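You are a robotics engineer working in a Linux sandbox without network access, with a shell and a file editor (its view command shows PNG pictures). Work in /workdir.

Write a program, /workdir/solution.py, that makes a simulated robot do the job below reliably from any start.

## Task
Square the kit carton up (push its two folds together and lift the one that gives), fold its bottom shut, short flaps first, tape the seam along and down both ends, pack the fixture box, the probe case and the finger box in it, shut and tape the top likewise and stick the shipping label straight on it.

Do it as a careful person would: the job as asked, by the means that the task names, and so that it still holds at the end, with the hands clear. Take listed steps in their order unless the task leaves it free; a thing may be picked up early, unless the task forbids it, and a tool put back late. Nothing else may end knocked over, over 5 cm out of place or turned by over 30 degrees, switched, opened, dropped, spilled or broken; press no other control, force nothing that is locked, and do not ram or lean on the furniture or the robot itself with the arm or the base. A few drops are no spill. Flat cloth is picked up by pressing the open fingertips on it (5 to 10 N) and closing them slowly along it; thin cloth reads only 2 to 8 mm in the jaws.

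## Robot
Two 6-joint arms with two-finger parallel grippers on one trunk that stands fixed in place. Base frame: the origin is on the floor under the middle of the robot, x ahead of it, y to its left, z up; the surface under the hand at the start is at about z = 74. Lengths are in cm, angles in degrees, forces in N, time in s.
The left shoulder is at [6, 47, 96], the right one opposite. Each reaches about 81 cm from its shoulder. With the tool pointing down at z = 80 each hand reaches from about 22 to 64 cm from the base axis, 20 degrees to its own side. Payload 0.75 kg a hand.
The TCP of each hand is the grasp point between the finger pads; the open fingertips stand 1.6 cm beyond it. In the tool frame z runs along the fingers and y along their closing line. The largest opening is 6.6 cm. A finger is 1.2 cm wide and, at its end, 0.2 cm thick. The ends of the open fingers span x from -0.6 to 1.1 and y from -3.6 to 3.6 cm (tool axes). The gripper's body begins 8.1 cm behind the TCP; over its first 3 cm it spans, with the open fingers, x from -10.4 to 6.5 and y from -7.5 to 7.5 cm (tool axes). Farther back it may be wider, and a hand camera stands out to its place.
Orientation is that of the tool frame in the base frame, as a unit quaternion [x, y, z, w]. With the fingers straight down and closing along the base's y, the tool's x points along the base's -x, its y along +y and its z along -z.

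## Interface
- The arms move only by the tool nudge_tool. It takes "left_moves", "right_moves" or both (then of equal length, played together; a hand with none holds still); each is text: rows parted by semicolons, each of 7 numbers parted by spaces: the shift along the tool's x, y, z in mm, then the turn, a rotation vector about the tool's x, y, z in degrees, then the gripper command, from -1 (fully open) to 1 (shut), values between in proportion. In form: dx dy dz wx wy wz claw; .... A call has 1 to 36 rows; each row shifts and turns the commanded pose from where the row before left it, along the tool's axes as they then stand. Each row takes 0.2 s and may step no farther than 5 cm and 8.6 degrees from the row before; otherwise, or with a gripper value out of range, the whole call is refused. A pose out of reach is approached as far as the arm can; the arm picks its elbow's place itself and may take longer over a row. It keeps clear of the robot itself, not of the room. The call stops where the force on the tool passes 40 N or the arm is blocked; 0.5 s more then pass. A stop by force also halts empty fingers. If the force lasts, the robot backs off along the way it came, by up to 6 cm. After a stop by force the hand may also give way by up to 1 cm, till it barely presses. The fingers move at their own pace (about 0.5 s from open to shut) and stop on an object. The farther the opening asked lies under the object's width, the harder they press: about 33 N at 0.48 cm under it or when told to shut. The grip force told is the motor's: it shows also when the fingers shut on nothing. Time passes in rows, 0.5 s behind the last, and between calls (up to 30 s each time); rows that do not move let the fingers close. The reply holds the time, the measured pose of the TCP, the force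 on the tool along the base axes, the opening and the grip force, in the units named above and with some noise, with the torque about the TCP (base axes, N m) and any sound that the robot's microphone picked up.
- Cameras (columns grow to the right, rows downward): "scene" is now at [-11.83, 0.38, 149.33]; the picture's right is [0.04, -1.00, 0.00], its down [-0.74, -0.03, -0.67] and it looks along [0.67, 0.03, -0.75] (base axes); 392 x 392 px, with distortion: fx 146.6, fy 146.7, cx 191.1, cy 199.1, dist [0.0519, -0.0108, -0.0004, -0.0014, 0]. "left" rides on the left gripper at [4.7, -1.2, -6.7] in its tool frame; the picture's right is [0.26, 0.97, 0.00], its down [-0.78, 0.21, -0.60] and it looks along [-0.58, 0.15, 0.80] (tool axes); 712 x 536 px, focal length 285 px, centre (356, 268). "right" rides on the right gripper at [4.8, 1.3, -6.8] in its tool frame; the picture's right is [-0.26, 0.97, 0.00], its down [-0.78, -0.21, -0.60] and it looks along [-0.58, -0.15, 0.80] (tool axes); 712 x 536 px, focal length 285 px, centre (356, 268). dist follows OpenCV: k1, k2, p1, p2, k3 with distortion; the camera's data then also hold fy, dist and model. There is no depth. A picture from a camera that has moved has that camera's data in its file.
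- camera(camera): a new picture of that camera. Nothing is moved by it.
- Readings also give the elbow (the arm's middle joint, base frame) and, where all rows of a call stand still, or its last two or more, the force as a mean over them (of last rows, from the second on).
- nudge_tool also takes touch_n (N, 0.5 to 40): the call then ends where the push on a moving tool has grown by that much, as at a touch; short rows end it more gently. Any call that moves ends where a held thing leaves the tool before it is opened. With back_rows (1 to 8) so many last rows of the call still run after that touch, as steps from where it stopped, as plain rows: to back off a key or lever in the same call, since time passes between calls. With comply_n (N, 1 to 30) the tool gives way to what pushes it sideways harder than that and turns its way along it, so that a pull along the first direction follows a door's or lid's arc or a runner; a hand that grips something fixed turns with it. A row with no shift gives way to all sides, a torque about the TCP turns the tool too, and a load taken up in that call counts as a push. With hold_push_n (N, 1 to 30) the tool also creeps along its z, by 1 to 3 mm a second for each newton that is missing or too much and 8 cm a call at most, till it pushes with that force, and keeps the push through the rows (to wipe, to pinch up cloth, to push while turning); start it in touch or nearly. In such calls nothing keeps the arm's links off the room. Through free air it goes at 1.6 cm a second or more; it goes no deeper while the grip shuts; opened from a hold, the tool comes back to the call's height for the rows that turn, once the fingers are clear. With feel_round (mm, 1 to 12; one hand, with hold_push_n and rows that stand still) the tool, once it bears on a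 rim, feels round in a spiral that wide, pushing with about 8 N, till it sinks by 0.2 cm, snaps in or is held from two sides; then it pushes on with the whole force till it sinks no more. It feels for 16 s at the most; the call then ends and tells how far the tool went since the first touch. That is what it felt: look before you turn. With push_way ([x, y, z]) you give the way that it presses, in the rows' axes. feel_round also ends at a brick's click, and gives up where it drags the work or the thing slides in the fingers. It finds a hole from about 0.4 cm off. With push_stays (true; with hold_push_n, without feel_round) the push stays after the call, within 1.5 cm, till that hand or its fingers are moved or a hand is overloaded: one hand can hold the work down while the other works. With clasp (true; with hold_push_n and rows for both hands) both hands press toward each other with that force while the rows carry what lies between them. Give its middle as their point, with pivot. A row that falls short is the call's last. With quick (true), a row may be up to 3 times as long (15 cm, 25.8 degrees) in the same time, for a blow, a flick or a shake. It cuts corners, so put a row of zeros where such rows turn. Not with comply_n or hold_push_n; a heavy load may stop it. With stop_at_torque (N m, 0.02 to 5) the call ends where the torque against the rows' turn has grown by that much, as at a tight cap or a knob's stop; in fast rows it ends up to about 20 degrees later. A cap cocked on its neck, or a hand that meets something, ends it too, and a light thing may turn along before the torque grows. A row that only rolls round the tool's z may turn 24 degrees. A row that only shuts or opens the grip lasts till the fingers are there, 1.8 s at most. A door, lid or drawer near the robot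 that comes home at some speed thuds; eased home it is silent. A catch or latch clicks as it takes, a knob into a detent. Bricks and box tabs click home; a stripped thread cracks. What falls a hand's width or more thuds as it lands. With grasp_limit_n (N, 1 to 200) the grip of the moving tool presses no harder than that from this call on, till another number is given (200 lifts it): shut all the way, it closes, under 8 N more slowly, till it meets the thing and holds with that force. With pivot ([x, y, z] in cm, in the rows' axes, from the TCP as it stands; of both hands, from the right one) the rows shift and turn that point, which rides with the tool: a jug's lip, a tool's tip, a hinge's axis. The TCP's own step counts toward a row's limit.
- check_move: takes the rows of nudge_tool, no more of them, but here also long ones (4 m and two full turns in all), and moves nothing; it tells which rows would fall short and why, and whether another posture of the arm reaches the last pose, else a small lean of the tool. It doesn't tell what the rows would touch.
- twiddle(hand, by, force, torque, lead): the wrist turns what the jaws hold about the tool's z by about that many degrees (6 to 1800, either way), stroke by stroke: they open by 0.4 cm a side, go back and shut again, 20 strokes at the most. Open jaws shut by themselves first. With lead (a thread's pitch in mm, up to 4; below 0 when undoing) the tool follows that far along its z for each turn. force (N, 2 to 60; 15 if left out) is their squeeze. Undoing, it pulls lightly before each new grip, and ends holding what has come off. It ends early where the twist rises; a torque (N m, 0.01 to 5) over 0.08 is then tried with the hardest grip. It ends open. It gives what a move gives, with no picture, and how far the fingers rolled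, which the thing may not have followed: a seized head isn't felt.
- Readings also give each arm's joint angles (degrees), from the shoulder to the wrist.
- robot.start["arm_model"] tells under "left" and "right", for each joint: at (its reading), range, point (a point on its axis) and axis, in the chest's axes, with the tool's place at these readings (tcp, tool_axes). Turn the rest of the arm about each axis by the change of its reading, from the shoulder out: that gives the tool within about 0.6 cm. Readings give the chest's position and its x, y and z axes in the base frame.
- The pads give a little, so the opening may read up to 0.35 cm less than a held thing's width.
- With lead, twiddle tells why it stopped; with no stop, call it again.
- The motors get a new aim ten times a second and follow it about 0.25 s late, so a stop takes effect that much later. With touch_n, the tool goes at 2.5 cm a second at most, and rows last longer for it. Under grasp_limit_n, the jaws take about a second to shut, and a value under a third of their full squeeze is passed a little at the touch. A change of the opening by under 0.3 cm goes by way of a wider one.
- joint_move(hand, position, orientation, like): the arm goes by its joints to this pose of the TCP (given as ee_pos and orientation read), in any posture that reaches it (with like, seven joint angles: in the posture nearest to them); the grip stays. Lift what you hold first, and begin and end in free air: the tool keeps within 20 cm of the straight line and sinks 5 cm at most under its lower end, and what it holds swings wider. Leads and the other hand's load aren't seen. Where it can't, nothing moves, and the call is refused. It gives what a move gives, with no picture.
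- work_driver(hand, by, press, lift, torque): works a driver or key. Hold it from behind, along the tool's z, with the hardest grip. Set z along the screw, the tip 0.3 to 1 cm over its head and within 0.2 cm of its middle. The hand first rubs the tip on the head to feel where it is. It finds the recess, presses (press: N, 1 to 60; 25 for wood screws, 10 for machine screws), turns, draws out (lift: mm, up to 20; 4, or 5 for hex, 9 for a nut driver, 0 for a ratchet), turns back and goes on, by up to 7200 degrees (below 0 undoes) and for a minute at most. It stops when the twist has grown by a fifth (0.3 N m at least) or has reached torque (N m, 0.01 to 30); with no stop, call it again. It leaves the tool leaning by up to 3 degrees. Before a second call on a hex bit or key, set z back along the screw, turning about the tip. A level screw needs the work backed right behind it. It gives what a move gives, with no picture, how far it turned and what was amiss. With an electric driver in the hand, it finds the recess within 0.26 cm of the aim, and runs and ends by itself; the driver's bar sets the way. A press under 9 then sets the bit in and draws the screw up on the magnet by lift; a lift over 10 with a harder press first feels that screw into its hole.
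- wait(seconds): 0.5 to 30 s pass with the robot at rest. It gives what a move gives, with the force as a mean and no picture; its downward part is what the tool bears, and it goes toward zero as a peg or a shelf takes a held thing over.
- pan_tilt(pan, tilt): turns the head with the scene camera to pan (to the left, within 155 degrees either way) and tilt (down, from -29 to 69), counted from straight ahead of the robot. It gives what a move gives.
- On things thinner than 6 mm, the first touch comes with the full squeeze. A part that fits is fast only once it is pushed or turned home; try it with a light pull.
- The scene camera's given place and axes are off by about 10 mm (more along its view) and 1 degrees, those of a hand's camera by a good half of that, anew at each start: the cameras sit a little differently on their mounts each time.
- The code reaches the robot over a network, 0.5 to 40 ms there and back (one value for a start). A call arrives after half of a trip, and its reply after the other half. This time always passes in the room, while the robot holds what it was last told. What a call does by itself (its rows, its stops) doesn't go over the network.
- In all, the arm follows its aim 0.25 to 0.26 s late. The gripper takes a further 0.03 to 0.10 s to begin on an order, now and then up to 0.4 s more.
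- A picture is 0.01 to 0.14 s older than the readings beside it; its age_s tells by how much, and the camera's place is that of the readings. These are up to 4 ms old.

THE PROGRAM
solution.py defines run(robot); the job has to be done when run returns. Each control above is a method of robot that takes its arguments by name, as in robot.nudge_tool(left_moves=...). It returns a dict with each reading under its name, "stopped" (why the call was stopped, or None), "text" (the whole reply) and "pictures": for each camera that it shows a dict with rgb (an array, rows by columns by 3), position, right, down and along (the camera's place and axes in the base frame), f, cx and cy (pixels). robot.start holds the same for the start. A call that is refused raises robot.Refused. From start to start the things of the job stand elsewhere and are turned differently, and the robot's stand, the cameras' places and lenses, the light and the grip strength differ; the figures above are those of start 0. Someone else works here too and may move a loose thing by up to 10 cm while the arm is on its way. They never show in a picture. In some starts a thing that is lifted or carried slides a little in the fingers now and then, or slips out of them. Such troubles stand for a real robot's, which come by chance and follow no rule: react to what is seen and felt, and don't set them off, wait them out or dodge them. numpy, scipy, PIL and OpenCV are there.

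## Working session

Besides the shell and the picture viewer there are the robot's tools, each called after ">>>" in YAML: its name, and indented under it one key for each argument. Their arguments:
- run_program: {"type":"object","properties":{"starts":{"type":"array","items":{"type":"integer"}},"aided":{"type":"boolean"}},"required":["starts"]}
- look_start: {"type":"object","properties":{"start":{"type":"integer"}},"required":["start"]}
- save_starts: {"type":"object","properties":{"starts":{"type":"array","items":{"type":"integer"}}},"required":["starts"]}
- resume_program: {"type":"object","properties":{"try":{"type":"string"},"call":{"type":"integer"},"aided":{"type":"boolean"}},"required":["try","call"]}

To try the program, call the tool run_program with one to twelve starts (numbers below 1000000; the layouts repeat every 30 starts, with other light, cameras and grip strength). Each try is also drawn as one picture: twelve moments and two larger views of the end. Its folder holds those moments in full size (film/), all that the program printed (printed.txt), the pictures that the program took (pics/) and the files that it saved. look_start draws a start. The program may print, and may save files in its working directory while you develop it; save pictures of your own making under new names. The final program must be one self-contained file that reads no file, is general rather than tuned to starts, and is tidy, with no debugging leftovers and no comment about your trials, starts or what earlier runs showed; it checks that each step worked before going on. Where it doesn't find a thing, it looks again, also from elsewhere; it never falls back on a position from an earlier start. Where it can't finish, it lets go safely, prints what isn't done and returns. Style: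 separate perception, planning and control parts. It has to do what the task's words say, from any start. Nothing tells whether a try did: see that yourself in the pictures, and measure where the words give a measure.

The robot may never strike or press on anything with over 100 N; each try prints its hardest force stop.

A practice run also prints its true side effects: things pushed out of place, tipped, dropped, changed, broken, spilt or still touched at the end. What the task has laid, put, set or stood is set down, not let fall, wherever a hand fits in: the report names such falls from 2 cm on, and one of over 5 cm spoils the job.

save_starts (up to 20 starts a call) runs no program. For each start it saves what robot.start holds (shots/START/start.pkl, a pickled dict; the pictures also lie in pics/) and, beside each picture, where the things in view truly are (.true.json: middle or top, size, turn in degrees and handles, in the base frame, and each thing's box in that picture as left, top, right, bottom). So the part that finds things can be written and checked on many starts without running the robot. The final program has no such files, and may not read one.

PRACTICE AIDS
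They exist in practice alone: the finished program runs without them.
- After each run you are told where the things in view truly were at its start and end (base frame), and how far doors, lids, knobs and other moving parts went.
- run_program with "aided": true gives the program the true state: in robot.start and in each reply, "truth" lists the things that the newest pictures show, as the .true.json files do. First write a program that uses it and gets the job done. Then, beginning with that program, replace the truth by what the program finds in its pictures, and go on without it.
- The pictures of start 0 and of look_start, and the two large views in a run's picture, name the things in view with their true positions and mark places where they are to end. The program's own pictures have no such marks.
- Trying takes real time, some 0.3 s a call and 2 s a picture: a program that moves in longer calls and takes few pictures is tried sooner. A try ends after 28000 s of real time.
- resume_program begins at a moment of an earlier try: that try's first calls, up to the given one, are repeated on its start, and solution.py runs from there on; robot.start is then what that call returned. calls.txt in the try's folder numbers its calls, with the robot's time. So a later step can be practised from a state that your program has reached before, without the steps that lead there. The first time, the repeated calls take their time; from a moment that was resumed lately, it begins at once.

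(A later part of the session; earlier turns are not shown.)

```bash
cd /workdir; cat src/p0_head.py src/p1_geometry.py src/p2_things.py; cat lib.py mk.sh
```

```text
"""Erects, packs, tapes and labels the kit carton.

Parts: geometry, the things' measures, control, perception, planning.
"""
from dataclasses import dataclass, replace

import cv2
import numpy as np
from scipy.optimize import least_squares
from scipy.spatial.transform import Rotation

# ======================================================================================
# Geometry: poses are 4 x 4 matrices, lengths in cm, angles in degrees, forces in N
# ======================================================================================

X, Y, Z = np.eye(3)
HANDS = ("left", "right")


class Failure(Exception):
    """A step of the job could not be done."""


def unit(v):
    v = np.asarray(v, float)
    return v / np.linalg.norm(v)


def cos(angle):
    return np.cos(np.radians(angle))


def sin(angle):
    return np.sin(np.radians(angle))


def wrap(angle, period=360.0):
    return (angle + period / 2) % period - period / 2


def heading_of(v):
    return np.degrees(np.arctan2(v[1], v[0]))


def rot(axis, angle):
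    return cv2.Rodrigues(unit(axis) * np.radians(angle))[0]


def turn_of(R):
    """Rotation vector of a rotation matrix, in degrees."""
    return Rotation.from_matrix(R).as_rotvec(degrees=True)


def frame(p=(0, 0, 0), R=np.eye(3)):
    T = np.eye(4)
    T[:3, :3], T[:3, 3] = R, p
    return T


def twist(v):
    """Pose from a shift and a rotation vector."""
    return frame(v[:3], cv2.Rodrigues(np.radians(np.asarray(v[3:6], float)))[0])


def inv(T):
    return frame(-T[:3, :3].T @ T[:3, 3], T[:3, :3].T)


def apply(T, points):
    return np.asarray(points, float) @ T[:3, :3].T + T[:3, 3]


def shifted(T, by):
    return frame(by) @ T


def about(point, axis, angle):
    """The motion that turns things about a line."""
    R, point = rot(axis, angle), np.asarray(point, float)
    return frame(point - R @ point, R)


def between(A, B, s):
    turn = twist(np.r_[0, 0, 0, s * turn_of(A[:3, :3].T @ B[:3, :3])])
    return frame(A[:3, 3] + s * (B[:3, 3] - A[:3, 3]), A[:3, :3] @ turn[:3, :3])


def distance(A, B):
    """Shift and turn that part two poses."""
    return np.linalg.norm(A[:3, 3] - B[:3, 3]), np.linalg.norm(turn_of(A[:3, :3].T @ B[:3, :3]))


def pointing(heading, dip, roll=0.0):
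    """Tool axes: the fingers head that way and dip below the level; at roll 0 they close level."""
    return rot(Z, heading) @ rot(Y, dip - 90) @ np.diag([-1.0, 1.0, -1.0]) @ rot(Z, roll)


FINGERTIP = np.array([0.0, 0.0, 1.6])


def tip_at(point, R, part=FINGERTIP):
    """The tool pose with axes R that puts a part of the hand at the point."""
    return frame(np.asarray(point, float) - R @ np.asarray(part, float), R)


# ======================================================================================
# The things: their measures and shapes
# ======================================================================================

TABLE = 74.0
DECK = (frame([0, 0, 78]), (19, 70, 6))  # the block that the arms stand on: its pose and half sizes
HALF_LENGTH, HALF_WIDTH, CARD, FLAP = 12.0, 8.5, 0.35, 8.5  # the carton's inside, its card and its flaps
LONG_HINGE, SHORT_HINGE = 5.07, 4.7  # from the walls' middle
RIM = 2 * LONG_HINGE + CARD / 2 + FLAP  # the height of the open upright carton
FLOOR = 0.8  # of the upright carton, over the table
FLAT, SQUARE = 2.0, 88.0  # angles between the carton's walls
LYING, BOTTOM_UP, UPRIGHT = 0, 1, 3  # quarter turns from lying with the bottom toward the robot

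# The tape gun's frame has x toward its nose and z along the roll's axle.
ROLL, ROLL_RADIUS, HALF_TAPE = np.array([3.6, 0.9, 0]), 5.43, 2.4
ROLLER, ROLLER_RADIUS, BLADE = np.array([14.15, -5.1, 0]), 1.2, np.array([12.8, -2.7, 0])
HANDLE, HANDLE_SIZE = np.array([-8.95, -1.65, 0]), np.array([12.7, 2, 3])
GUN_HOLD, HANDLE_END = np.array([-4.6, -1.65, 0]), np.array([-12.5, -1.65, 0])  # where the handle is pinched
GUN_WEIGHT, GUN_MASS_CENTRE = 3.3, np.array([2.0, 0, 0])

# The two faces that meet at each edge of a block
SIDE_A, SIDE_B = np.array([(np.eye(3)[a] * s, np.eye(3)[(a + 1) % 3] * t)
                           for a in range(3) for s in (-1, 1) for t in (-1, 1)]).transpose(1, 0, 2)


def on_table(x, y, heading=0.0):
    return frame([x, y, TABLE], rot(Z, heading))


@dataclass(frozen=True)
class Carton:
    """Where the carton stands and how it is folded."""

    place: np.ndarray  # a frame on the table under its middle, with y along the seam
    turns: int = LYING
    shear: float = FLAT
    bottom: tuple = (0, 0, 0, 0)  # the flaps' angles, counted inward: front, back, left, right
    top: tuple = (0, 0, 0, 0)

    @property
    def middle(self):
        """The height of the walls' middle over the table."""
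        return {BOTTOM_UP: LONG_HINGE + FLAP, UPRIGHT: LONG_HINGE + CARD / 2}.get(self.turns, CARD + HALF_WIDTH * sin(self.shear))

    @property
    def lid(self):
        """The height of the upper flaps when they are shut."""
        return self.middle + LONG_HINGE + CARD / 2

    @property
    def upper(self):
        """The angles of the upper flaps: near, far, left, right."""
        return self.bottom if self.turns == BOTTOM_UP else (self.top[1], self.top[0], *self.top[2:])

    @property
    def shut(self):
        return min(self.upper[:2]) > 75

    def folded(self, long, short):
        """The carton with its upper flaps at these angles."""
        return replace(self, **{"bottom" if self.turns == BOTTOM_UP else "top": (long, long, short, short)})

    def variants(self):
        """What else a step that was broken off may have left of it."""
        if self.turns == LYING:
            return [Carton(self.place @ frame(HALF_WIDTH * (cos(self.shear) - cos(shear)) * Y), LYING, shear)
                    for shear in (FLAT, 30, 80)]
        return [self.folded(*angles) for angles in ((0, 0), (-5, 92), (53, 92), (90, 92))] * (self.turns in (BOTTOM_UP, UPRIGHT))

    def changed(self, by):
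        """The carton shifted along its x and y, turned, sheared and with its flaps bent by twelve numbers."""
        return Carton(self.place @ frame([by[0], by[1], 0], rot(Z, by[2])), self.turns, self.shear + by[3],
                      tuple(self.bottom + by[4:8]), tuple(self.top + by[8:12]))

    def blocks(self):
        """Its walls and flaps, each as a pose and half sizes."""
        across = HALF_WIDTH * np.array([sin(self.shear), cos(self.shear), 0])
        body = self.place @ frame(self.middle * Z, rot(Y, 90 * (self.turns + 1)))
        walls = [(across, Y), (-across, -Y), (HALF_LENGTH * Y, -unit(across)), (-HALF_LENGTH * Y, unit(across))]
        blocks = []
        for k, (middle, along) in enumerate(walls):
            half, hinge = (HALF_LENGTH, LONG_HINGE) if k < 2 else (HALF_WIDTH, SHORT_HINGE)
            out = np.array([along[1], -along[0], 0])
            wall = body @ frame(middle + CARD / 2 * out, np.array([out, along, Z]).T)
            blocks.append((wall, (CARD / 2, half, hinge)))
            for end, angles in ((-1, self.bottom), (1, self.top)):
                flap = wall @ frame(end * hinge * Z, rot(Y, -end * angles[k])) @ frame(end * FLAP / 2 * Z)
                blocks.append((flap, (CARD / 2, half - CARD, FLAP / 2)))
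        return blocks

    def holds(self, points):
        """Whether points lie over the standing carton's footprint."""
        return (abs(apply(inv(self.place), points)[..., :2]) < (HALF_WIDTH, HALF_LENGTH)).all(-1)

    def spares(self, points):
        return ~self.holds(points)


def block_edges(size, middle):
    """Each edge as its two ends, short of the corners, and the normals of the two faces that meet there."""
    ends = [middle + (SIDE_A + SIDE_B + end * np.cross(SIDE_A, SIDE_B)) * size / 2 for end in (-0.85, 0.85)]
    return np.stack([*ends, SIDE_A, SIDE_B], 1)


def ring(middle, radius, first=0):
    return np.add(middle, [[radius * cos(angle), radius * sin(angle), 0] for angle in range(first, first + 360, 30)])


def rim_edges(middle, radius):
    """The edges of a drum that is as wide as the tape."""
    return np.concatenate([np.stack([ring(middle + HALF_TAPE * face, radius, -10), ring(middle + HALF_TAPE * face, radius, 10),
                                     ring(0, 1), np.tile(face, (12, 1))], 1) for face in (Z, -Z)])


@dataclass(frozen=True, eq=False)
class Thing:
    """A loose thing as the cameras know it."""

    name: str
    size: np.ndarray
    height: float  # of its frame, when it is at rest
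    edges: np.ndarray
    spots: dict  # for each of its colours, points that have it
    blocks: list  # the room that it takes up: middles and half sizes
    period: float = 180.0  # the turn after which it looks the same
    toppled: "Thing" = None  # as it looks when it has fallen on another side
    roll: float = 0.0  # of its frame about its x, when it is at rest


def plain_box(name, size, colour, above=0.0):
    size = np.array(size, float)
    spots = size * [[x, y, 0.5] for x in (-0.38, -0.13, 0.13, 0.38) for y in (-0.35, 0, 0.35)]
    return Thing(name, size, TABLE + above + size[2] / 2, block_edges(size, 0), {colour: spots}, [(0 * size, size / 2)])


def loose_box(name, size, colour):
    return replace(plain_box(name, size, colour), toppled=plain_box(name, np.take(size, [0, 2, 1]), colour))


def drum_edges(origin=0):
    return np.concatenate([rim_edges(ROLL - origin, ROLL_RADIUS), rim_edges(ROLLER - origin, ROLLER_RADIUS)])


PROBE_CASE = loose_box("probe case", (10.5, 4.2, 2.8), "orange")
FINGER_BOX = loose_box("finger box", (8, 5, 3.4), "white")
FIXTURE_BOX = loose_box("fixture box", (9.5, 5.5, 4.5), "blue")
LABEL = replace(plain_box("shipping label", (11.4, 7.6, 0), "white", 7.5), blocks=[((2.6, 0, -3.75), (5.9, 6, 3.75))])
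GUN = Thing("tape gun", HANDLE_SIZE, TABLE + 2.9, np.concatenate([block_edges(HANDLE_SIZE, HANDLE), drum_edges()]),
            {"red": np.linspace(HANDLE - 4 * X, HANDLE + 6 * X, 11), "amber": ring(ROLL + 1.7 * Z, 4.7)},
            [(HANDLE, HANDLE_SIZE / 2), (ROLL, (5, 5, 2.9))], 360)
GUN_HANDLE = replace(GUN, edges=block_edges(HANDLE_SIZE, HANDLE), spots={"red": GUN.spots["red"]})
GUN = replace(GUN, toppled=replace(  # turned over, its side plate hides all but an arc of the roll
    GUN, roll=180, edges=np.concatenate([GUN_HANDLE.edges, rim_edges(ROLL, ROLL_RADIUS)[[1, 2, 3, 4, 5, 13, 14, 15, 16, 17]]]),
    spots={**GUN_HANDLE.spots, "amber": ring(ROLL - 1.7 * Z, 4.7)[1:6]}))
HELD_GUN = replace(GUN, edges=drum_edges(GUN_HOLD), spots={  # its drums from the tape's side; its frame lies in the jaws
    "amber": [[x, y, z] for x, y in ((1, -3.9), (3.6, -4.5), (6.2, -3.9), (13.3, -6), (14.1, -6.3))
              for z in (-1.8, 0, 1.8)] - GUN_HOLD})


import glob,pickle,json,time,sys
for f in sorted(glob.glob('/workdir/src/p[0-9]*.py')): exec(compile(open(f).read(),f,'exec'),globals())
np.set_printoptions(precision=2,suppress=True,linewidth=200)
DQ0=dict(right=[-1.67,0.03,-0.07,3.68,1.2,0.72],left=[0,0.89,-1.31,-0.74,2.22,-0.14])
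CAM0=dict(right=[0.08,0.02,-0.12,0.2,0.53,0.62],left=[-0.39,0.36,-1.55,-0.11,0.26,0.12])
def start(n=0): return pickle.load(open('/workdir/shots/%d/start.pkl'%n,'rb'))
def last(): 
    import os;return max(glob.glob('/workdir/runs/*/'),key=os.path.getmtime).rstrip('/')
def views(run,st=None,cal=None):
    """cal: {name:(offset,mount)}"""
    st=st or start(0);A={h:Arm(h,st) for h in HANDS};o=[]
    C={n:Camera(st['pictures'][n],A.get(n)) for n in ('scene',)+HANDS}
    if cal is None: cal={h:(DQ0[h],twist(CAM0[h])) for h in HANDS}
    for n,(dq,mt,*ln) in cal.items():
        C[n].mount=mt
        if n in A: A[n].offset=np.array(dq);A[n].lean=ln[0] if ln else np.eye(4)
    for p in pickle.load(open(run+'/pics.pkl','rb')):
        a=A.get(p['cam'])
        if a: a.motors=p['motors'][p['cam']]
        v=View(p['pic'],C[p['cam']]);v.info=p;v.rgb=np.asarray(p['pic']['rgb']);v.T={t['name']:t for t in p['truth']};o.append(v)
    return o
def data(n,cal={}):
    r='/workdir/runs/057_start%d'%n;return views(r,pickle.load(open(r+'/start.pkl','rb')),cal)
def grid(im,hx,hy,k):
    im=im[::-1].copy()
    for x in range(-int(hx),int(hx)+1):
        c=int(round((x+hx)*k));im[::4,c]=(0,255,255) if x%5==0 else (0,110,110)
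        if x%5==0: cv2.putText(im,str(x),(c+2,12),0,.45,(255,255,0),1)
    for y in range(-int(hy),int(hy)+1):
        r=int(round((hy-y)*k));im[r,::4]=(0,255,255) if y%5==0 else (0,110,110)
        if y%5==0: cv2.putText(im,str(y),(2,r-2),0,.45,(255,255,0),1)
    return im
def save(im,name='a'): cv2.imwrite('/workdir/v/%s.png'%name,np.ascontiguousarray(im[...,::-1]))
def gamma(im,g=.7): return (255*(im/255.)**g).astype(np.uint8)
def u8(c): return np.clip(140*np.maximum(c,0)**.8,0,255).astype(np.uint8)
def truth(n):
    D={}
    for f in glob.glob('/workdir/shots/%d/pics/*.true.json'%n):
        d=json.load(open(f));D.update({t['name']:t for t in (d if isinstance(d,list) else d['things'])})
    return D
def draw(v,blocks=(),rays=None,k=1.,tag='',crop=None,size=None,gaps=None):
    """picture with blocks and rays; crop=(centre point, half px)"""
    im=u8(v.colour);o=np.zeros(2)
    if crop is not None:
        c=v.project(crop[0]);h=crop[1];k=size/2/h;o=c-h
        im=cv2.warpAffine(im,np.array([[k,0,-k*o[0]+(k-1)/2],[0,k,-k*o[1]+(k-1)/2]]),(size,size),flags=cv2.INTER_LINEAR)
    else: im=cv2.resize(im,None,fx=k,fy=k,interpolation=cv2.INTER_AREA if k<1 else cv2.INTER_LINEAR)
    px=lambda p:((p-o+.5)*k-.5)
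    for T,h in blocks:
        for a,b in zip(SIDE_A,SIDE_B):
            P=v.project(apply(T,((a+b)+np.linspace(-1,1,8)[:,None]*np.cross(a,b))*h));P=P[P[:,0]!=-1000]
            if len(P)>1: cv2.polylines(im,[np.clip(px(P)*16,-1e6,1e6).astype(np.int32)],False,(0,230,0),1,cv2.LINE_AA,4)
    if rays is not None and len(rays):
        for i,p in enumerate(px(v.project(apply(v.pose,rays*20)))):
            cv2.circle(im,tuple(int(t) for t in p.round()),1,(255,0,0) if gaps is None or abs(gaps[i])>1.5 else (0,80,255),-1)
    if v.camera.arm and v.pose[2,1]>0: im=im[::-1,::-1].copy()
    cv2.putText(im,str(tag),(3,14),0,.5,(255,255,0),1);return im
def sheet(ims,cols,name='a'):
    h,w=max(i.shape[0] for i in ims),max(i.shape[1] for i in ims)
    ims=[cv2.copyMakeBorder(i,0,h-i.shape[0],0,w-i.shape[1],0) for i in ims];ims+=[0*ims[0]]*(-len(ims)%cols)
    save(np.vstack([np.hstack(ims[i:i+cols]) for i in range(0,len(ims),cols)]),name)

def shots(run=None,st=None):
    """views of a run with the calibration as it stood"""
    run=run or last();st=st or start(int(run.split('start')[-1])%30);o=[]
    for p in pickle.load(open(run+'/pics.pkl','rb')):
        c=Camera.__new__(Camera);c.arm=Arm(p['cam'],st) if p['cam'] in HANDS else None
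        c.grey,c.mount=p['cal'][:2]
        if c.arm: c.arm.offset,c.arm.lean=p['cal'][2:];c.arm.motors=p['motors'][p['cam']]
        pic=dict(p['pic']);pic['rgb']=cv2.imdecode(pic['rgb'],1)
        v=View(pic,c);v.info=p;v.n=p['n'];v.rgb=pic['rgb'];v.T={t['name']:t for t in p['truth']};v.carton=p['carton'] and Carton(**p['carton']);o.append(v)
    return o
#!/bin/bash
# mk.sh 'python settings' [checkpoint.pkl]   (dev build);  mk.sh final  (plain build)
cd /workdir
if [ "$1" = final ]; then cat src/p[0-9]*.py > solution.py; else
if [ -n "$2" ]; then ST="STATE='$(base64 -w0 $2)'"; else ST="STATE=None"; fi
(cat src/p[0-9]*.py src/dev.py; echo "$ST"; echo "$1") > solution.py; fi
python3 -m py_compile solution.py
```

```bash
cd /workdir; cat src/p3_control.py; ls runs/087_start16 runs/087_start19; dmesg 2>/dev/null | tail -5; cat /sys/fs/cgroup/memory.events 2>/dev/null
```

```text
# ======================================================================================
# Control: the arms' model and the motion commands
# ======================================================================================

JOINTS = [0, 1, 3, 4, 5, 6]
STIFFNESS = np.array([86, 200, 160, 49, 49, 45])  # N m per radian
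FRICTION = np.array([0.35, 0.6, 0.6, 0.23, 0.22, 0.4])  # degrees that a moving joint trails
SAG = np.array([0, 0.16, 0.15, 0.8, 0.5, 0])  # degrees per N m of the arm's own weight
OPEN_WIDTH = 6.6
REACH = 58.5  # from shoulder to wrist, with the elbow still bent
HAND_BODY = np.array([[x, y, z] for xs, ys, zs in (  # points on the open hand: its rail, two cameras and fingers
    ((-3, 0, 3), (-7.5, -3.7, 0, 3.7, 7.5), (-8, -11)), ((-10.4, -6), (-2.2, 2.2), (-9, -13.5)),
    ((6.5,), (-1.5, 1.5), (-7, -9.5)), ((-3.3, 2.8), (-5.6, 5.6), (-6,)), ((-1.7, 1.5), (-4.4, 4.4), (-2,)),
    ((0,), (-3.6, 3.6), (1.6,))) for x in xs for y in ys for z in zs])
SHUT_HAND = HAND_BODY - OPEN_WIDTH / 2 * np.sign(HAND_BODY) * (HAND_BODY[:, 2:] > -7) * Y


class Arm:
    """Kinematics, calibration and servo state of one arm. Its poses are true poses."""

    def __init__(self, name, start):
        model = start["arm_model"][name]
        chest = frame(start["chest position"], np.array(start["chest axes"]).T)
        self.name = name
        self.side = 1 if name == "left" else -1
        self.rest = np.array(model["at"])[JOINTS]
        self.limits = np.array(model["range"])[JOINTS]
        self.points = apply(chest, np.array(model["point"])[JOINTS])
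        self.axes = np.array([chest[:3, :3] @ unit(model["axis"][j]) for j in JOINTS])
        self.tool = chest @ frame(model["tcp"], Rotation.from_matrix(np.array(model["tool_axes"]).T).as_matrix())
        upright, joints, _ = self.chain(np.zeros(6))
        self.shoulder, self.upper_arm = joints[1], joints[2] - joints[1]
        self.forearm, self.hand_length = joints[4, 2] - joints[2, 2], upright[2, 3] - joints[4, 2]
        self.offset = np.zeros(6)  # true joint angles less their readings
        self.lean = np.eye(4)  # how the whole arm stands off its given place
        self.read(start)
        self.sent = self.reading  # the robot's commanded pose
        self.goal = self.pose
        self.goal_angles = self.angles
        self.push = np.zeros(3)  # force that the hand is to exert
        self.slack = np.zeros(6)  # way that each joint last moved
        self.trim = np.zeros(6)
        self.claw = -1.0
        self.unload()

    def read(self, reply):
        def get(key):
            return np.array(reply[f"{self.name}_{key}"])
        self.reading = frame(get("ee_pos"), Rotation.from_quat(get("orientation")).as_matrix())
        self.motors = get("joint angles")[JOINTS]
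        self.force, self.width = get("force"), float(get("gripper_width"))

    @property
    def angles(self):
        return self.motors + self.offset

    @property
    def pose(self):
        return self.correction(self.motors) @ self.reading

    def off_goal(self, part=FINGERTIP):
        """How far a part of the hand stands off its goal."""
        return apply(self.pose, part) - apply(self.goal, part)

    def correction(self, motors):
        """The motion from a pose as read to the true pose."""
        return self.forward(motors + self.offset) @ inv(self.chain(motors)[0])

    def chain(self, q):
        """Tool pose, and a point and the direction of each joint's axis, by the robot's own model."""
        T, points, axes = np.eye(4), np.empty((6, 3)), np.empty((6, 3))
        for j in range(6):
            points[j], axes[j] = apply(T, self.points[j]), T[:3, :3] @ self.axes[j]
            T = T @ about(self.points[j], self.axes[j], q[j] - self.rest[j])
        return T @ self.tool, points, axes

    def forward(self, q):
        return self.lean @ self.chain(q)[0]

    def postures(self, goal):
        """The two sets of joint angles, with the wrist bent either way, that bring the tool nearest to a pose."""
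        goal = inv(self.lean) @ goal
        wrist = goal[:3, 3] - self.hand_length * goal[:3, 2] - self.shoulder
        swing, span = heading_of(wrist), np.linalg.norm(wrist)
        upper, fore = np.linalg.norm(self.upper_arm), self.forearm
        elbow = np.degrees(np.arccos(np.clip((span ** 2 - upper ** 2 - fore ** 2) / (2 * upper * fore), -1, 1)))
        pitch = np.degrees(np.arccos(wrist[2] / span)) - heading_of([upper + fore * cos(elbow), fore * sin(elbow)])
        crook = heading_of(self.upper_arm[[2, 0]])
        R = (rot(Z, swing) @ rot(Y, pitch + elbow)).T @ goal[:3, :3]
        roll, bend = heading_of(R[:, 2]), np.degrees(np.arccos(np.clip(R[2, 2], -1, 1)))
        spin = heading_of((rot(Y, -bend) @ rot(Z, -roll) @ R)[:, 0])
        way = -self.side
        return [wrap(np.array([way * swing, pitch - crook, elbow + crook, way * roll + flip, bend * sign, way * spin + flip]))
                for flip, sign in ((0, 1), (180, -1))]

    def inverse(self, goal, q):
        """The joint angles for a pose that lie nearest to q."""
        return min((q + wrap(other - q) for other in self.postures(goal)), key=lambda other: abs(other - q).sum())

    def margin(self, q):
        """Degrees to the nearest joint limit, stretched elbow or straight wrist."""
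        motors = q - self.offset
        return min(*(motors - self.limits[:, 0]), *(self.limits[:, 1] - motors), q[2] - 15, abs(q[4]))

    def lead(self, q, push):
        """How far the motors' aim must lie off q to bear weight and friction and exert the push."""
        T, points, axes = self.chain(q)

        def torques(point, force, last=5):
            return (np.cross(point - points, force) * axes).sum(1) / 100 * (np.arange(6) <= last)
        weight = (torques((points[1] + points[2]) / 2, 7.8 * Z, 1) + torques((points[2] + points[4]) / 2, 6.9 * Z, 2)
                  + torques(apply(T, [-0.5, 0, -12]), 7.8 * Z))
        outer = torques(apply(T, self.contact), push) + torques(apply(T, self.load[1:]), self.load[0] * Z)
        return SAG * weight + np.degrees(outer / STIFFNESS) + FRICTION * self.slack + self.trim

    def aim(self, q, push):
        """The motors' aim for true angles q, kept within their range."""
        return np.clip(q - self.offset + self.lead(q, push), self.limits[:, 0] + 0.3, self.limits[:, 1] - 0.3)

    def row(self, goal, push):
        """Advances the goal and gives the row that commands it."""
        q = self.inverse(goal, self.goal_angles)
        self.slack = np.clip(self.slack + (q - self.goal_angles) / 0.15, -1, 1)
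        self.goal, self.goal_angles, self.push = goal, q, push
        aim = self.chain(self.aim(q, push))[0]
        shift, turn = distance(self.sent, aim)
        step = inv(self.sent) @ between(self.sent, aim, min(1, 4.9 / (shift + 1e-9), 8.5 / (turn + 1e-9)))
        numbers = np.r_[10 * step[:3, 3], turn_of(step[:3, :3])].round(3)
        self.sent = self.sent @ twist(np.r_[numbers[:3] / 10, numbers[3:]])
        return " ".join(f"{v:.3f}" for v in [*numbers, self.claw])

    def posture_for(self, path):
        """The joint angles at the start of a path from which it is followed most safely."""
        def merit(q):
            least = self.margin(q)
            start = q
            for A, B in zip(path, path[1:]):
                count = int(max(np.divide(distance(A, B), (3, 6)))) + 1
                for k in range(count):
                    q = self.inverse(between(A, B, (k + 1) / count), q)
                    least = min(least, self.margin(q))
            return min(least, 15) - 4 * (start[4] * self.goal_angles[4] < 0) - abs(start - self.goal_angles).max() / 50
        return max(self.postures(path[0]), key=merit)

    def raised(self, pose, height):
        """The pose lifted to at least that height, and drawn in if it would be out of reach there."""
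        pose = shifted(pose, max(0, height - pose[2, 3]) * Z)
        wrist = pose[:3, 3] - self.hand_length * pose[:3, 2] - self.shoulder
        excess = np.linalg.norm(wrist[:2]) - np.sqrt(max(REACH ** 2 - wrist[2] ** 2, 0))
        return shifted(pose, -max(0, excess) * unit(wrist * [1, 1, 0]))

    def crossing(self, path, height):
        """A pose over the present one, and joint angles over a path's start, between which the hand keeps its height."""
        for level in height + np.arange(0, 24, 3):
            up = self.raised(self.goal, level)
            start, end = self.inverse(up, self.goal_angles), self.posture_for([self.raised(path[0], level)] + path)
            if min(apply(self.forward(q), HAND_BODY)[:, 2].min() for q in np.linspace(start, end, 11)) > height - 4.5:
                break
        return up, end

    def swing_to(self, end):
        """A path that runs straight in the joints' angles."""
        start = self.goal_angles
        count = int(abs(end - start).max() / 2) + 1
        path = [self.forward(start + (end - start) * k / count) for k in range(count + 1)]
        kept = path[:1]
        for pose, after in zip(path[1:], path[2:]):
            if max(np.divide(distance(kept[-1], after), (3, 6))) > 1:
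                kept.append(pose)
        return kept[1:] + path[-1:]

    def unload(self):
        self.contact = FINGERTIP  # where the push acts, in the tool frame
        self.load = np.zeros(4)  # weight of what is held, and where it acts in the tool frame

    def restart(self):
        """Takes up the place where a stopped call left the hand."""
        self.sent, self.goal, self.goal_angles = self.reading, self.pose, self.angles
        self.push, self.slack, self.trim = np.zeros(3), np.zeros(6), np.zeros(6)


class Motion:
    """Moves the hands along paths of poses and keeps the readings up to date."""

    def __init__(self, robot):
        self.robot = robot
        self.arms = {name: Arm(name, robot.start) for name in HANDS}
        self.left, self.right = self.arms["left"], self.arms["right"]
        self.heard = []  # sounds since the list was last emptied

    def call(self, control, **arguments):
        try:
            reply = getattr(self.robot, control)(**arguments)
        except self.robot.Refused as refusal:
            raise Failure(f"the robot refused a move ({refusal})") from refusal
        for arm in self.arms.values():
            arm.read(reply)
        self.heard += [sound for line in reply["text"].splitlines() if line.startswith("heard:")
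                       for sound in line[6:].replace(",", " ").split()]
        return reply

    def jump(self, arm, q):
        """Moves an arm by its joints, which also makes the robot's commanded pose known. Needs free air."""
        arm.slack, arm.trim = np.zeros(6), np.zeros(6)
        motors = arm.aim(q, np.zeros(3))
        aim = arm.chain(motors)[0]
        self.call("joint_move", hand=arm.name, position=aim[:3, 3].tolist(), like=np.insert(motors, 2, 0).tolist(),
                  orientation=Rotation.from_matrix(aim[:3, :3]).as_quat().tolist())
        arm.sent, arm.goal, arm.goal_angles, arm.push = aim, arm.forward(q), q, np.zeros(3)

    def swing(self, **ends):
        """Moves arms straight in their joints' angles. Rows can't take a wrist through its straight position."""
        for name, end in ends.items():
            arm, start = self.arms[name], self.arms[name].goal_angles
            arm.trim = np.zeros(6)
            if start[4] * end[4] < 0:
                before, after = np.clip((abs(start[4]) + np.array([-15, 15])) / abs(end[4] - start[4]), 0, 1)
                self.go(arm, arm.swing_to(start + before * (end - start)))
                self.jump(arm, start + after * (end - start))
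        self.move(**{name: self.arms[name].swing_to(end) for name, end in ends.items()})

    def travel(self, height, **paths):
        """Brings hands, up and over at that height above the table, to the starts of the paths that they follow next."""
        firsts, ups, ends = {}, {}, {}
        for name, path in paths.items():
            path = [w[0] if isinstance(w, tuple) else w for w in (path if isinstance(path, list) else [path])]
            firsts[name], (ups[name], ends[name]) = path[0], self.arms[name].crossing(path, TABLE + height)
        self.move(**ups)
        self.swing(**ends)
        self.move(**firsts, step=2)
        self.settle(*(self.arms[name] for name in paths))

    def move(self, left=None, right=None, step=3.0, turn=6.0, rest=0, **options):
        """Plays the hands' paths together; fails if the robot stops on the way.

        A path is a waypoint or a list of them; a waypoint is a pose, or a pose and the force to exert there.
        """
        paths = {}
        for arm, path in ((self.left, left), (self.right, right)):
            if path is not None:
                path = path if isinstance(path, list) else [path]
                paths[arm] = [(arm.goal, arm.push)] + [w if isinstance(w, tuple) else (w, np.zeros(3)) for w in path]
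        ticks = []
        for i in range(1, max(map(len, paths.values()))):
            legs = {arm: (path[min(i, len(path)) - 1], path[min(i, len(path) - 1)]) for arm, path in paths.items()}
            count = max(max(*np.divide(distance(A, B), (step, turn)), np.linalg.norm(np.subtract(f, g)) / 5)
                        for (A, f), (B, g) in legs.values())
            for s in np.linspace(0, 1, max(1, int(np.ceil(count - 1e-6))) + 1)[1:]:
                ticks.append({arm: (between(A, B, s), (1 - s) * np.asarray(f) + s * np.asarray(g))
                              for arm, ((A, f), (B, g)) in legs.items()})
        ticks += ticks[-1:] * rest
        for first in range(0, len(ticks), 36):
            rows = {f"{arm.name}_moves": "; ".join(arm.row(*tick[arm]) for tick in ticks[first:first + 36])
                    for arm in paths}
            reply = self.call("nudge_tool", **rows, **options)
            if reply["stopped"]:
                for arm in paths:
                    arm.restart()
                raise Failure(f"a move was stopped ({reply['stopped']})")

    def go(self, arm, path, **options):
        self.move(**{arm.name: path}, **options)

    def play(self, *stages, **options):
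        """Moves both hands through stages, each a pair of waypoints."""
        self.move(*map(list, zip(*stages)), **options)

    def set_opening(self, arm, width):
        """The opening that the fingers take with the hand's next move."""
        arm.claw = float(np.clip(1 - 2 * width / OPEN_WIDTH, -1, 1))

    def grip(self, arm, width, **options):
        self.set_opening(arm, width)
        self.go(arm, (arm.goal, arm.push), rest=3, **options)

    def settle(self, *arms, within=0.2):
        """Trims out what the servo model misses, so that free hands stand at their goals."""
        for _ in range(4):
            off = [arm for arm in arms if max(np.divide(distance(arm.pose, arm.goal), (1, 5))) > within]
            if not off:
                return
            for arm in off:
                error = arm.goal_angles - arm.inverse(arm.pose, arm.goal_angles)
                way = np.sign(error) * (abs(error) > 0.1)
                arm.trim += np.where(way * arm.slack < 0, 0.5, 1.0) * np.clip(error, -3, 3) * abs(way)
                arm.slack = np.where(way != 0, way, arm.slack)
            self.move(**{arm.name: arm.goal for arm in off}, rest=1)

    def back_off(self, height):
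        """Draws both hands back and up from whatever they touch, and makes their commanded poses known again."""
        self.move(**{name: shifted(arm.goal, 4 * Z - 1.5 * arm.goal[:3, 2]) for name, arm in self.arms.items()},
                  step=1, grasp_limit_n=200)
        self.move(**{name: arm.raised(arm.goal, TABLE + height) for name, arm in self.arms.items()}, step=2)
        for arm in self.arms.values():
            self.jump(arm, arm.angles)

    def picture(self, camera):
        return self.robot.camera(camera=camera)["pictures"][camera]


runs/087_start16:
calls.txt
ck_0.pkl
ck_1.pkl
ck_2.pkl
film
film.png
log.txt
pics
pics.pkl
printed.txt
solution.py

runs/087_start19:
calls.txt
ck_0.pkl
ck_1.pkl
ck_2.pkl
ck_3.pkl
ck_4.pkl
ck_5.pkl
ck_6.pkl
ck_7.pkl
ck_8.pkl
ck_9.pkl
ck_t.pkl
film
film.png
log.txt
pics
printed.txt
solution.py
```

```bash
cd /workdir; cut -c1-260 runs/087_start16/log.txt | head -60; cat runs/087_start16/printed.txt | cut -c1-200 | head -20; ls runs/087_start16/film; tail -3 runs/087_start19/printed.txt | cut -c1-300; tail -3 runs/087_start23/printed.txt | cut -c1-300
```

```text
STEP 0 find the carton call 0 t=0
  cal (42.5 -5.0) 0.1 t0 sh2 [0 0 0 0] [0 0 0 0] [1.   0.84 1.   0.97 0.92 1.   1.   1.   1.   1.   0.92 1.   1.   1.   1.   1.  ] | lw=2 [43.  -5.  74.7] [-1.54 -0.19  0.24  3.67  2.11  0.06] [-0.49 -0.17  0.22  1.71  0.84 -0.88]
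STEP 1 square the carton up call 38 t=84
  #46 fit 1 0.95 scene [0.1  0.02]
   AUDIT #56 left body z 74.7
   AUDIT #59 left body z 74.7
  #79 fit 2 0.97 (45.0 -6.7) 1.8 t0 sh78 [1 0 1 6] [ 0 0 -1 -4] | bb=-6 lw=77 rb=32 [45.6 -6.7 82.6]
STEP 2 stand it bottom up call 79 t=157
  #87 fit 1 0.99 scene [-0.02  0.06]
  #100 fit 2 0.96 (47.2 -4.4) 12.0 t0 sh76 [ 4 -4 2 8] [ 0 0 0 -6] | bb=-7 fb=1 lw=76 rb=32 [47.8 -4.4 82.6]
FAIL the carton hasn't turned
     #100 l p[ 35.2 8.7 114.3] e[ 0.1 -0. -0.1] 0d F[-2 2 -1] w6.6 r p[ 33.4 -19.3 114.2] e[ 0. -0. -0.1] 0d F[-4 -5 -5] w6.6 | bb=-7 fb=1 lw=76 rb=32 [47.8 -4.4 82.6]
  #112 fit 2 0.96 (47.2 -4.3) 12.0 t0 sh76 [ 5 -7 2 11] [ 0 0 0 -10] | bb=-7 fb=1 lw=76 rb=32 [47.8 -4.4 82.6]
STEP 2 stand it bottom up call 112 t=212
  #120 fit 1 0.99 scene [-0.18  0.01]
  #134 fit 2 0.98 (47.4 -4.7) 11.3 t0 sh77 [ 6 -6 3 14] [ 0 -1 0 -16] | bb=-6 fb=1 lw=76 rb=32 [48.  -4.7 82.6]
FAIL the carton hasn't turned
     #134 l p[ 35. 8.8 114.4] e[-0.1 0.1 0. ] 0d F[ 0 1 -4] w6.6 r p[ 33.4 -19.2 114.4] e[0. 0. 0.] 1d F[-1 0 -4] w6.6 | bb=-6 fb=1 lw=76 rb=32 [48.  -4.7 82.6]
  #148 fit 2 0.98 (47.4 -4.7) 11.4 t0 sh77 [ 6 -8 3 16] [ 0 0 0 -18] | bb=-6 fb=1 lw=76 rb=32 [48.  -4.7 82.6]
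STEP 2 stand it bottom up call 148 t=270
  #156 fit 1 0.99 scene [-0.12  0.01]
  #172 fit 2 0.96 (42.5 -5.1) 14.8 t0 sh76 [ 7 -7 1 17] [ 0 -1 0 -17] | bb=-7 lw=75 rb=32 [43.2 -5.  82.6]
FAIL the carton hasn't turned
     #172 l p[ 34.9 8.7 114.5] e[-0.3 -0.1 0.1] 1d F[ 5 -7 4] w6.6 r p[ 33.5 -19.2 114.3] e[ 0.1 0.1 -0.1] 0d F[-3 -4 -4] w6.6 | bb=-7 lw=75 rb=32 [43.2 -5.  82.6]
  #184 fit 2 0.95 (42.6 -5.1) 14.8 t0 sh76 [ 6 -8 1 18] [ 0 0 0 -20] | bb=-7 lw=75 rb=32 [43.2 -5.  82.6]
STEP 2 stand it bottom up call 184 t=328
  #196 fit 1 0.95 scene [-0.17 -0.03]
  #210 fit 2 0.93 (41.7 -5.1) 19.3 t0 sh75 [ 7 -8 1 18] [ 0 0 1 -19] | bb=-7 ft=1 lt=1 lw=74 rb=32 [42.4 -5.1 82.6]
FAIL the carton hasn't turned
     #210 l p[ 35. 8.7 114.4] e[-0.1 -0. 0. ] 1d F[-5 7 -7] w6.6 r p[ 33.4 -19.2 114.2] e[ 0. 0. -0.1] 1d F[-5 -4 -5] w6.6 | bb=-7 ft=1 lt=1 lw=74 rb=32 [42.4 -5.1 82.6]
  #221 fit 2 0.98 (41.7 -5.1) 19.3 t0 sh75 [ 5 -8 1 21] [ 0 0 1 -18] | bb=-7 ft=1 lt=1 lw=74 rb=32 [42.4 -5.1 82.6]
STEP 2 stand it bottom up call 221 t=388
  #229 fit 1 0.94 scene [ 0.02 -0.02]
  #244 fit 2 0.99 (47.5 -4.8) 14.9 t0 sh74 [ 5 -8 2 22] [ 0 0 1 -22] | bb=-8 lw=74 rb=32 rt=1 [48.2 -4.8 82.6]
FAIL the carton hasn't turned
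     #244 l p[ 35.2 8.8 114.5] e[0. 0. 0.1] 0d F[ 6 -6 3] w6.6 r p[ 33.4 -19.2 114.3] e[ 0. 0.1 -0. ] 0d F[-4 -4 -5] w6.6 | bb=-8 lw=74 rb=32 rt=1 [48.2 -4.8 82.6]
  #256 fit 2 0.98 (47.5 -4.8) 14.8 t0 sh74 [ 5 -9 2 23] [ 0 -1 1 -25] | bb=-8 lw=74 rb=32 rt=1 [48.2 -4.8 82.6]
STEP 2 stand it bottom up call 256 t=445
  #266 fit 1 0.97 scene [0.03 0.22]
  #282 fit 2 0.92 (47.1 -4.4) 9.7 t0 sh77 [ 6 -7 3 23] [ 0 -1 0 -28] | bb=-5 fb=1 lw=77 rb=31 rt=1 [47.8 -4.4 82.6]
FAIL the carton hasn't turned
     #282 l p[ 35.1 8.9 114.4] e[-0. 0.1 0. ] 0d F[ 0 -1 -2] w6.6 r p[ 33.4 -19.2 114.3] e[-0. 0. -0.1] 0d F[-4 -5 -4] w6.6 | bb=-5 fb=1 lw=77 rb=31 rt=1 [47.8 -4.4 82.6]
  #296 fit 2 0.95 (47.2 -4.4) 9.8 t0 sh78 [ 4 -3 1 6] [ 0 0 1 -2] | bb=-5 fb=1 lw=77 rb=31 rt=1 [47.8 -4.4 82.6]
STEP 2 stand it bottom up call 296 t=508
  #304 fit 1 0.97 scene [-0.01  0.01]
  #316 fit 2 0.97 (47.5 -5.0) 14.8 t0 sh74 [ 5 -6 2 7] [ 0 0 0 -5] | bb=-8 fb=1 lw=74 rb=31 rt=1 [48.1 -5.  82.5]
FAIL the carton hasn't turned
     #316 l p[ 35.2 8.7 114.4] e[-0. -0.1 -0. ] 0d F[ 2 0 -3] w6.5 r p[ 33.2 -19.3 114.3] e[-0.2 -0. -0. ] 0d F[4 4 3] w6.6 | bb=-8 fb=1 lw=74 rb=31 rt=1 [48.1 -5.  82.5]
calls 316 t 551.1 cpu 30
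Trying to stand it bottom up: the carton hasn't turned.
Trying to stand it bottom up: the carton hasn't turned.
Trying to stand it bottom up: the carton hasn't turned.
Trying to stand it bottom up: the carton hasn't turned.
Trying to stand it bottom up: the carton hasn't turned.
Trying to stand it bottom up: the carton hasn't turned.
00_0s.png
01_31s.png
02_75s.png
03_95s.png
04_123s.png
05_156s.png
06_217s.png
07_268s.png
08_319s.png
09_390s.png
10_517s.png
11_551s.png
Trying to pack the finger box: a move was stopped (stopped in row 1 (right hand): the held thing left the tool; the commanded pose is now the measured one).
```

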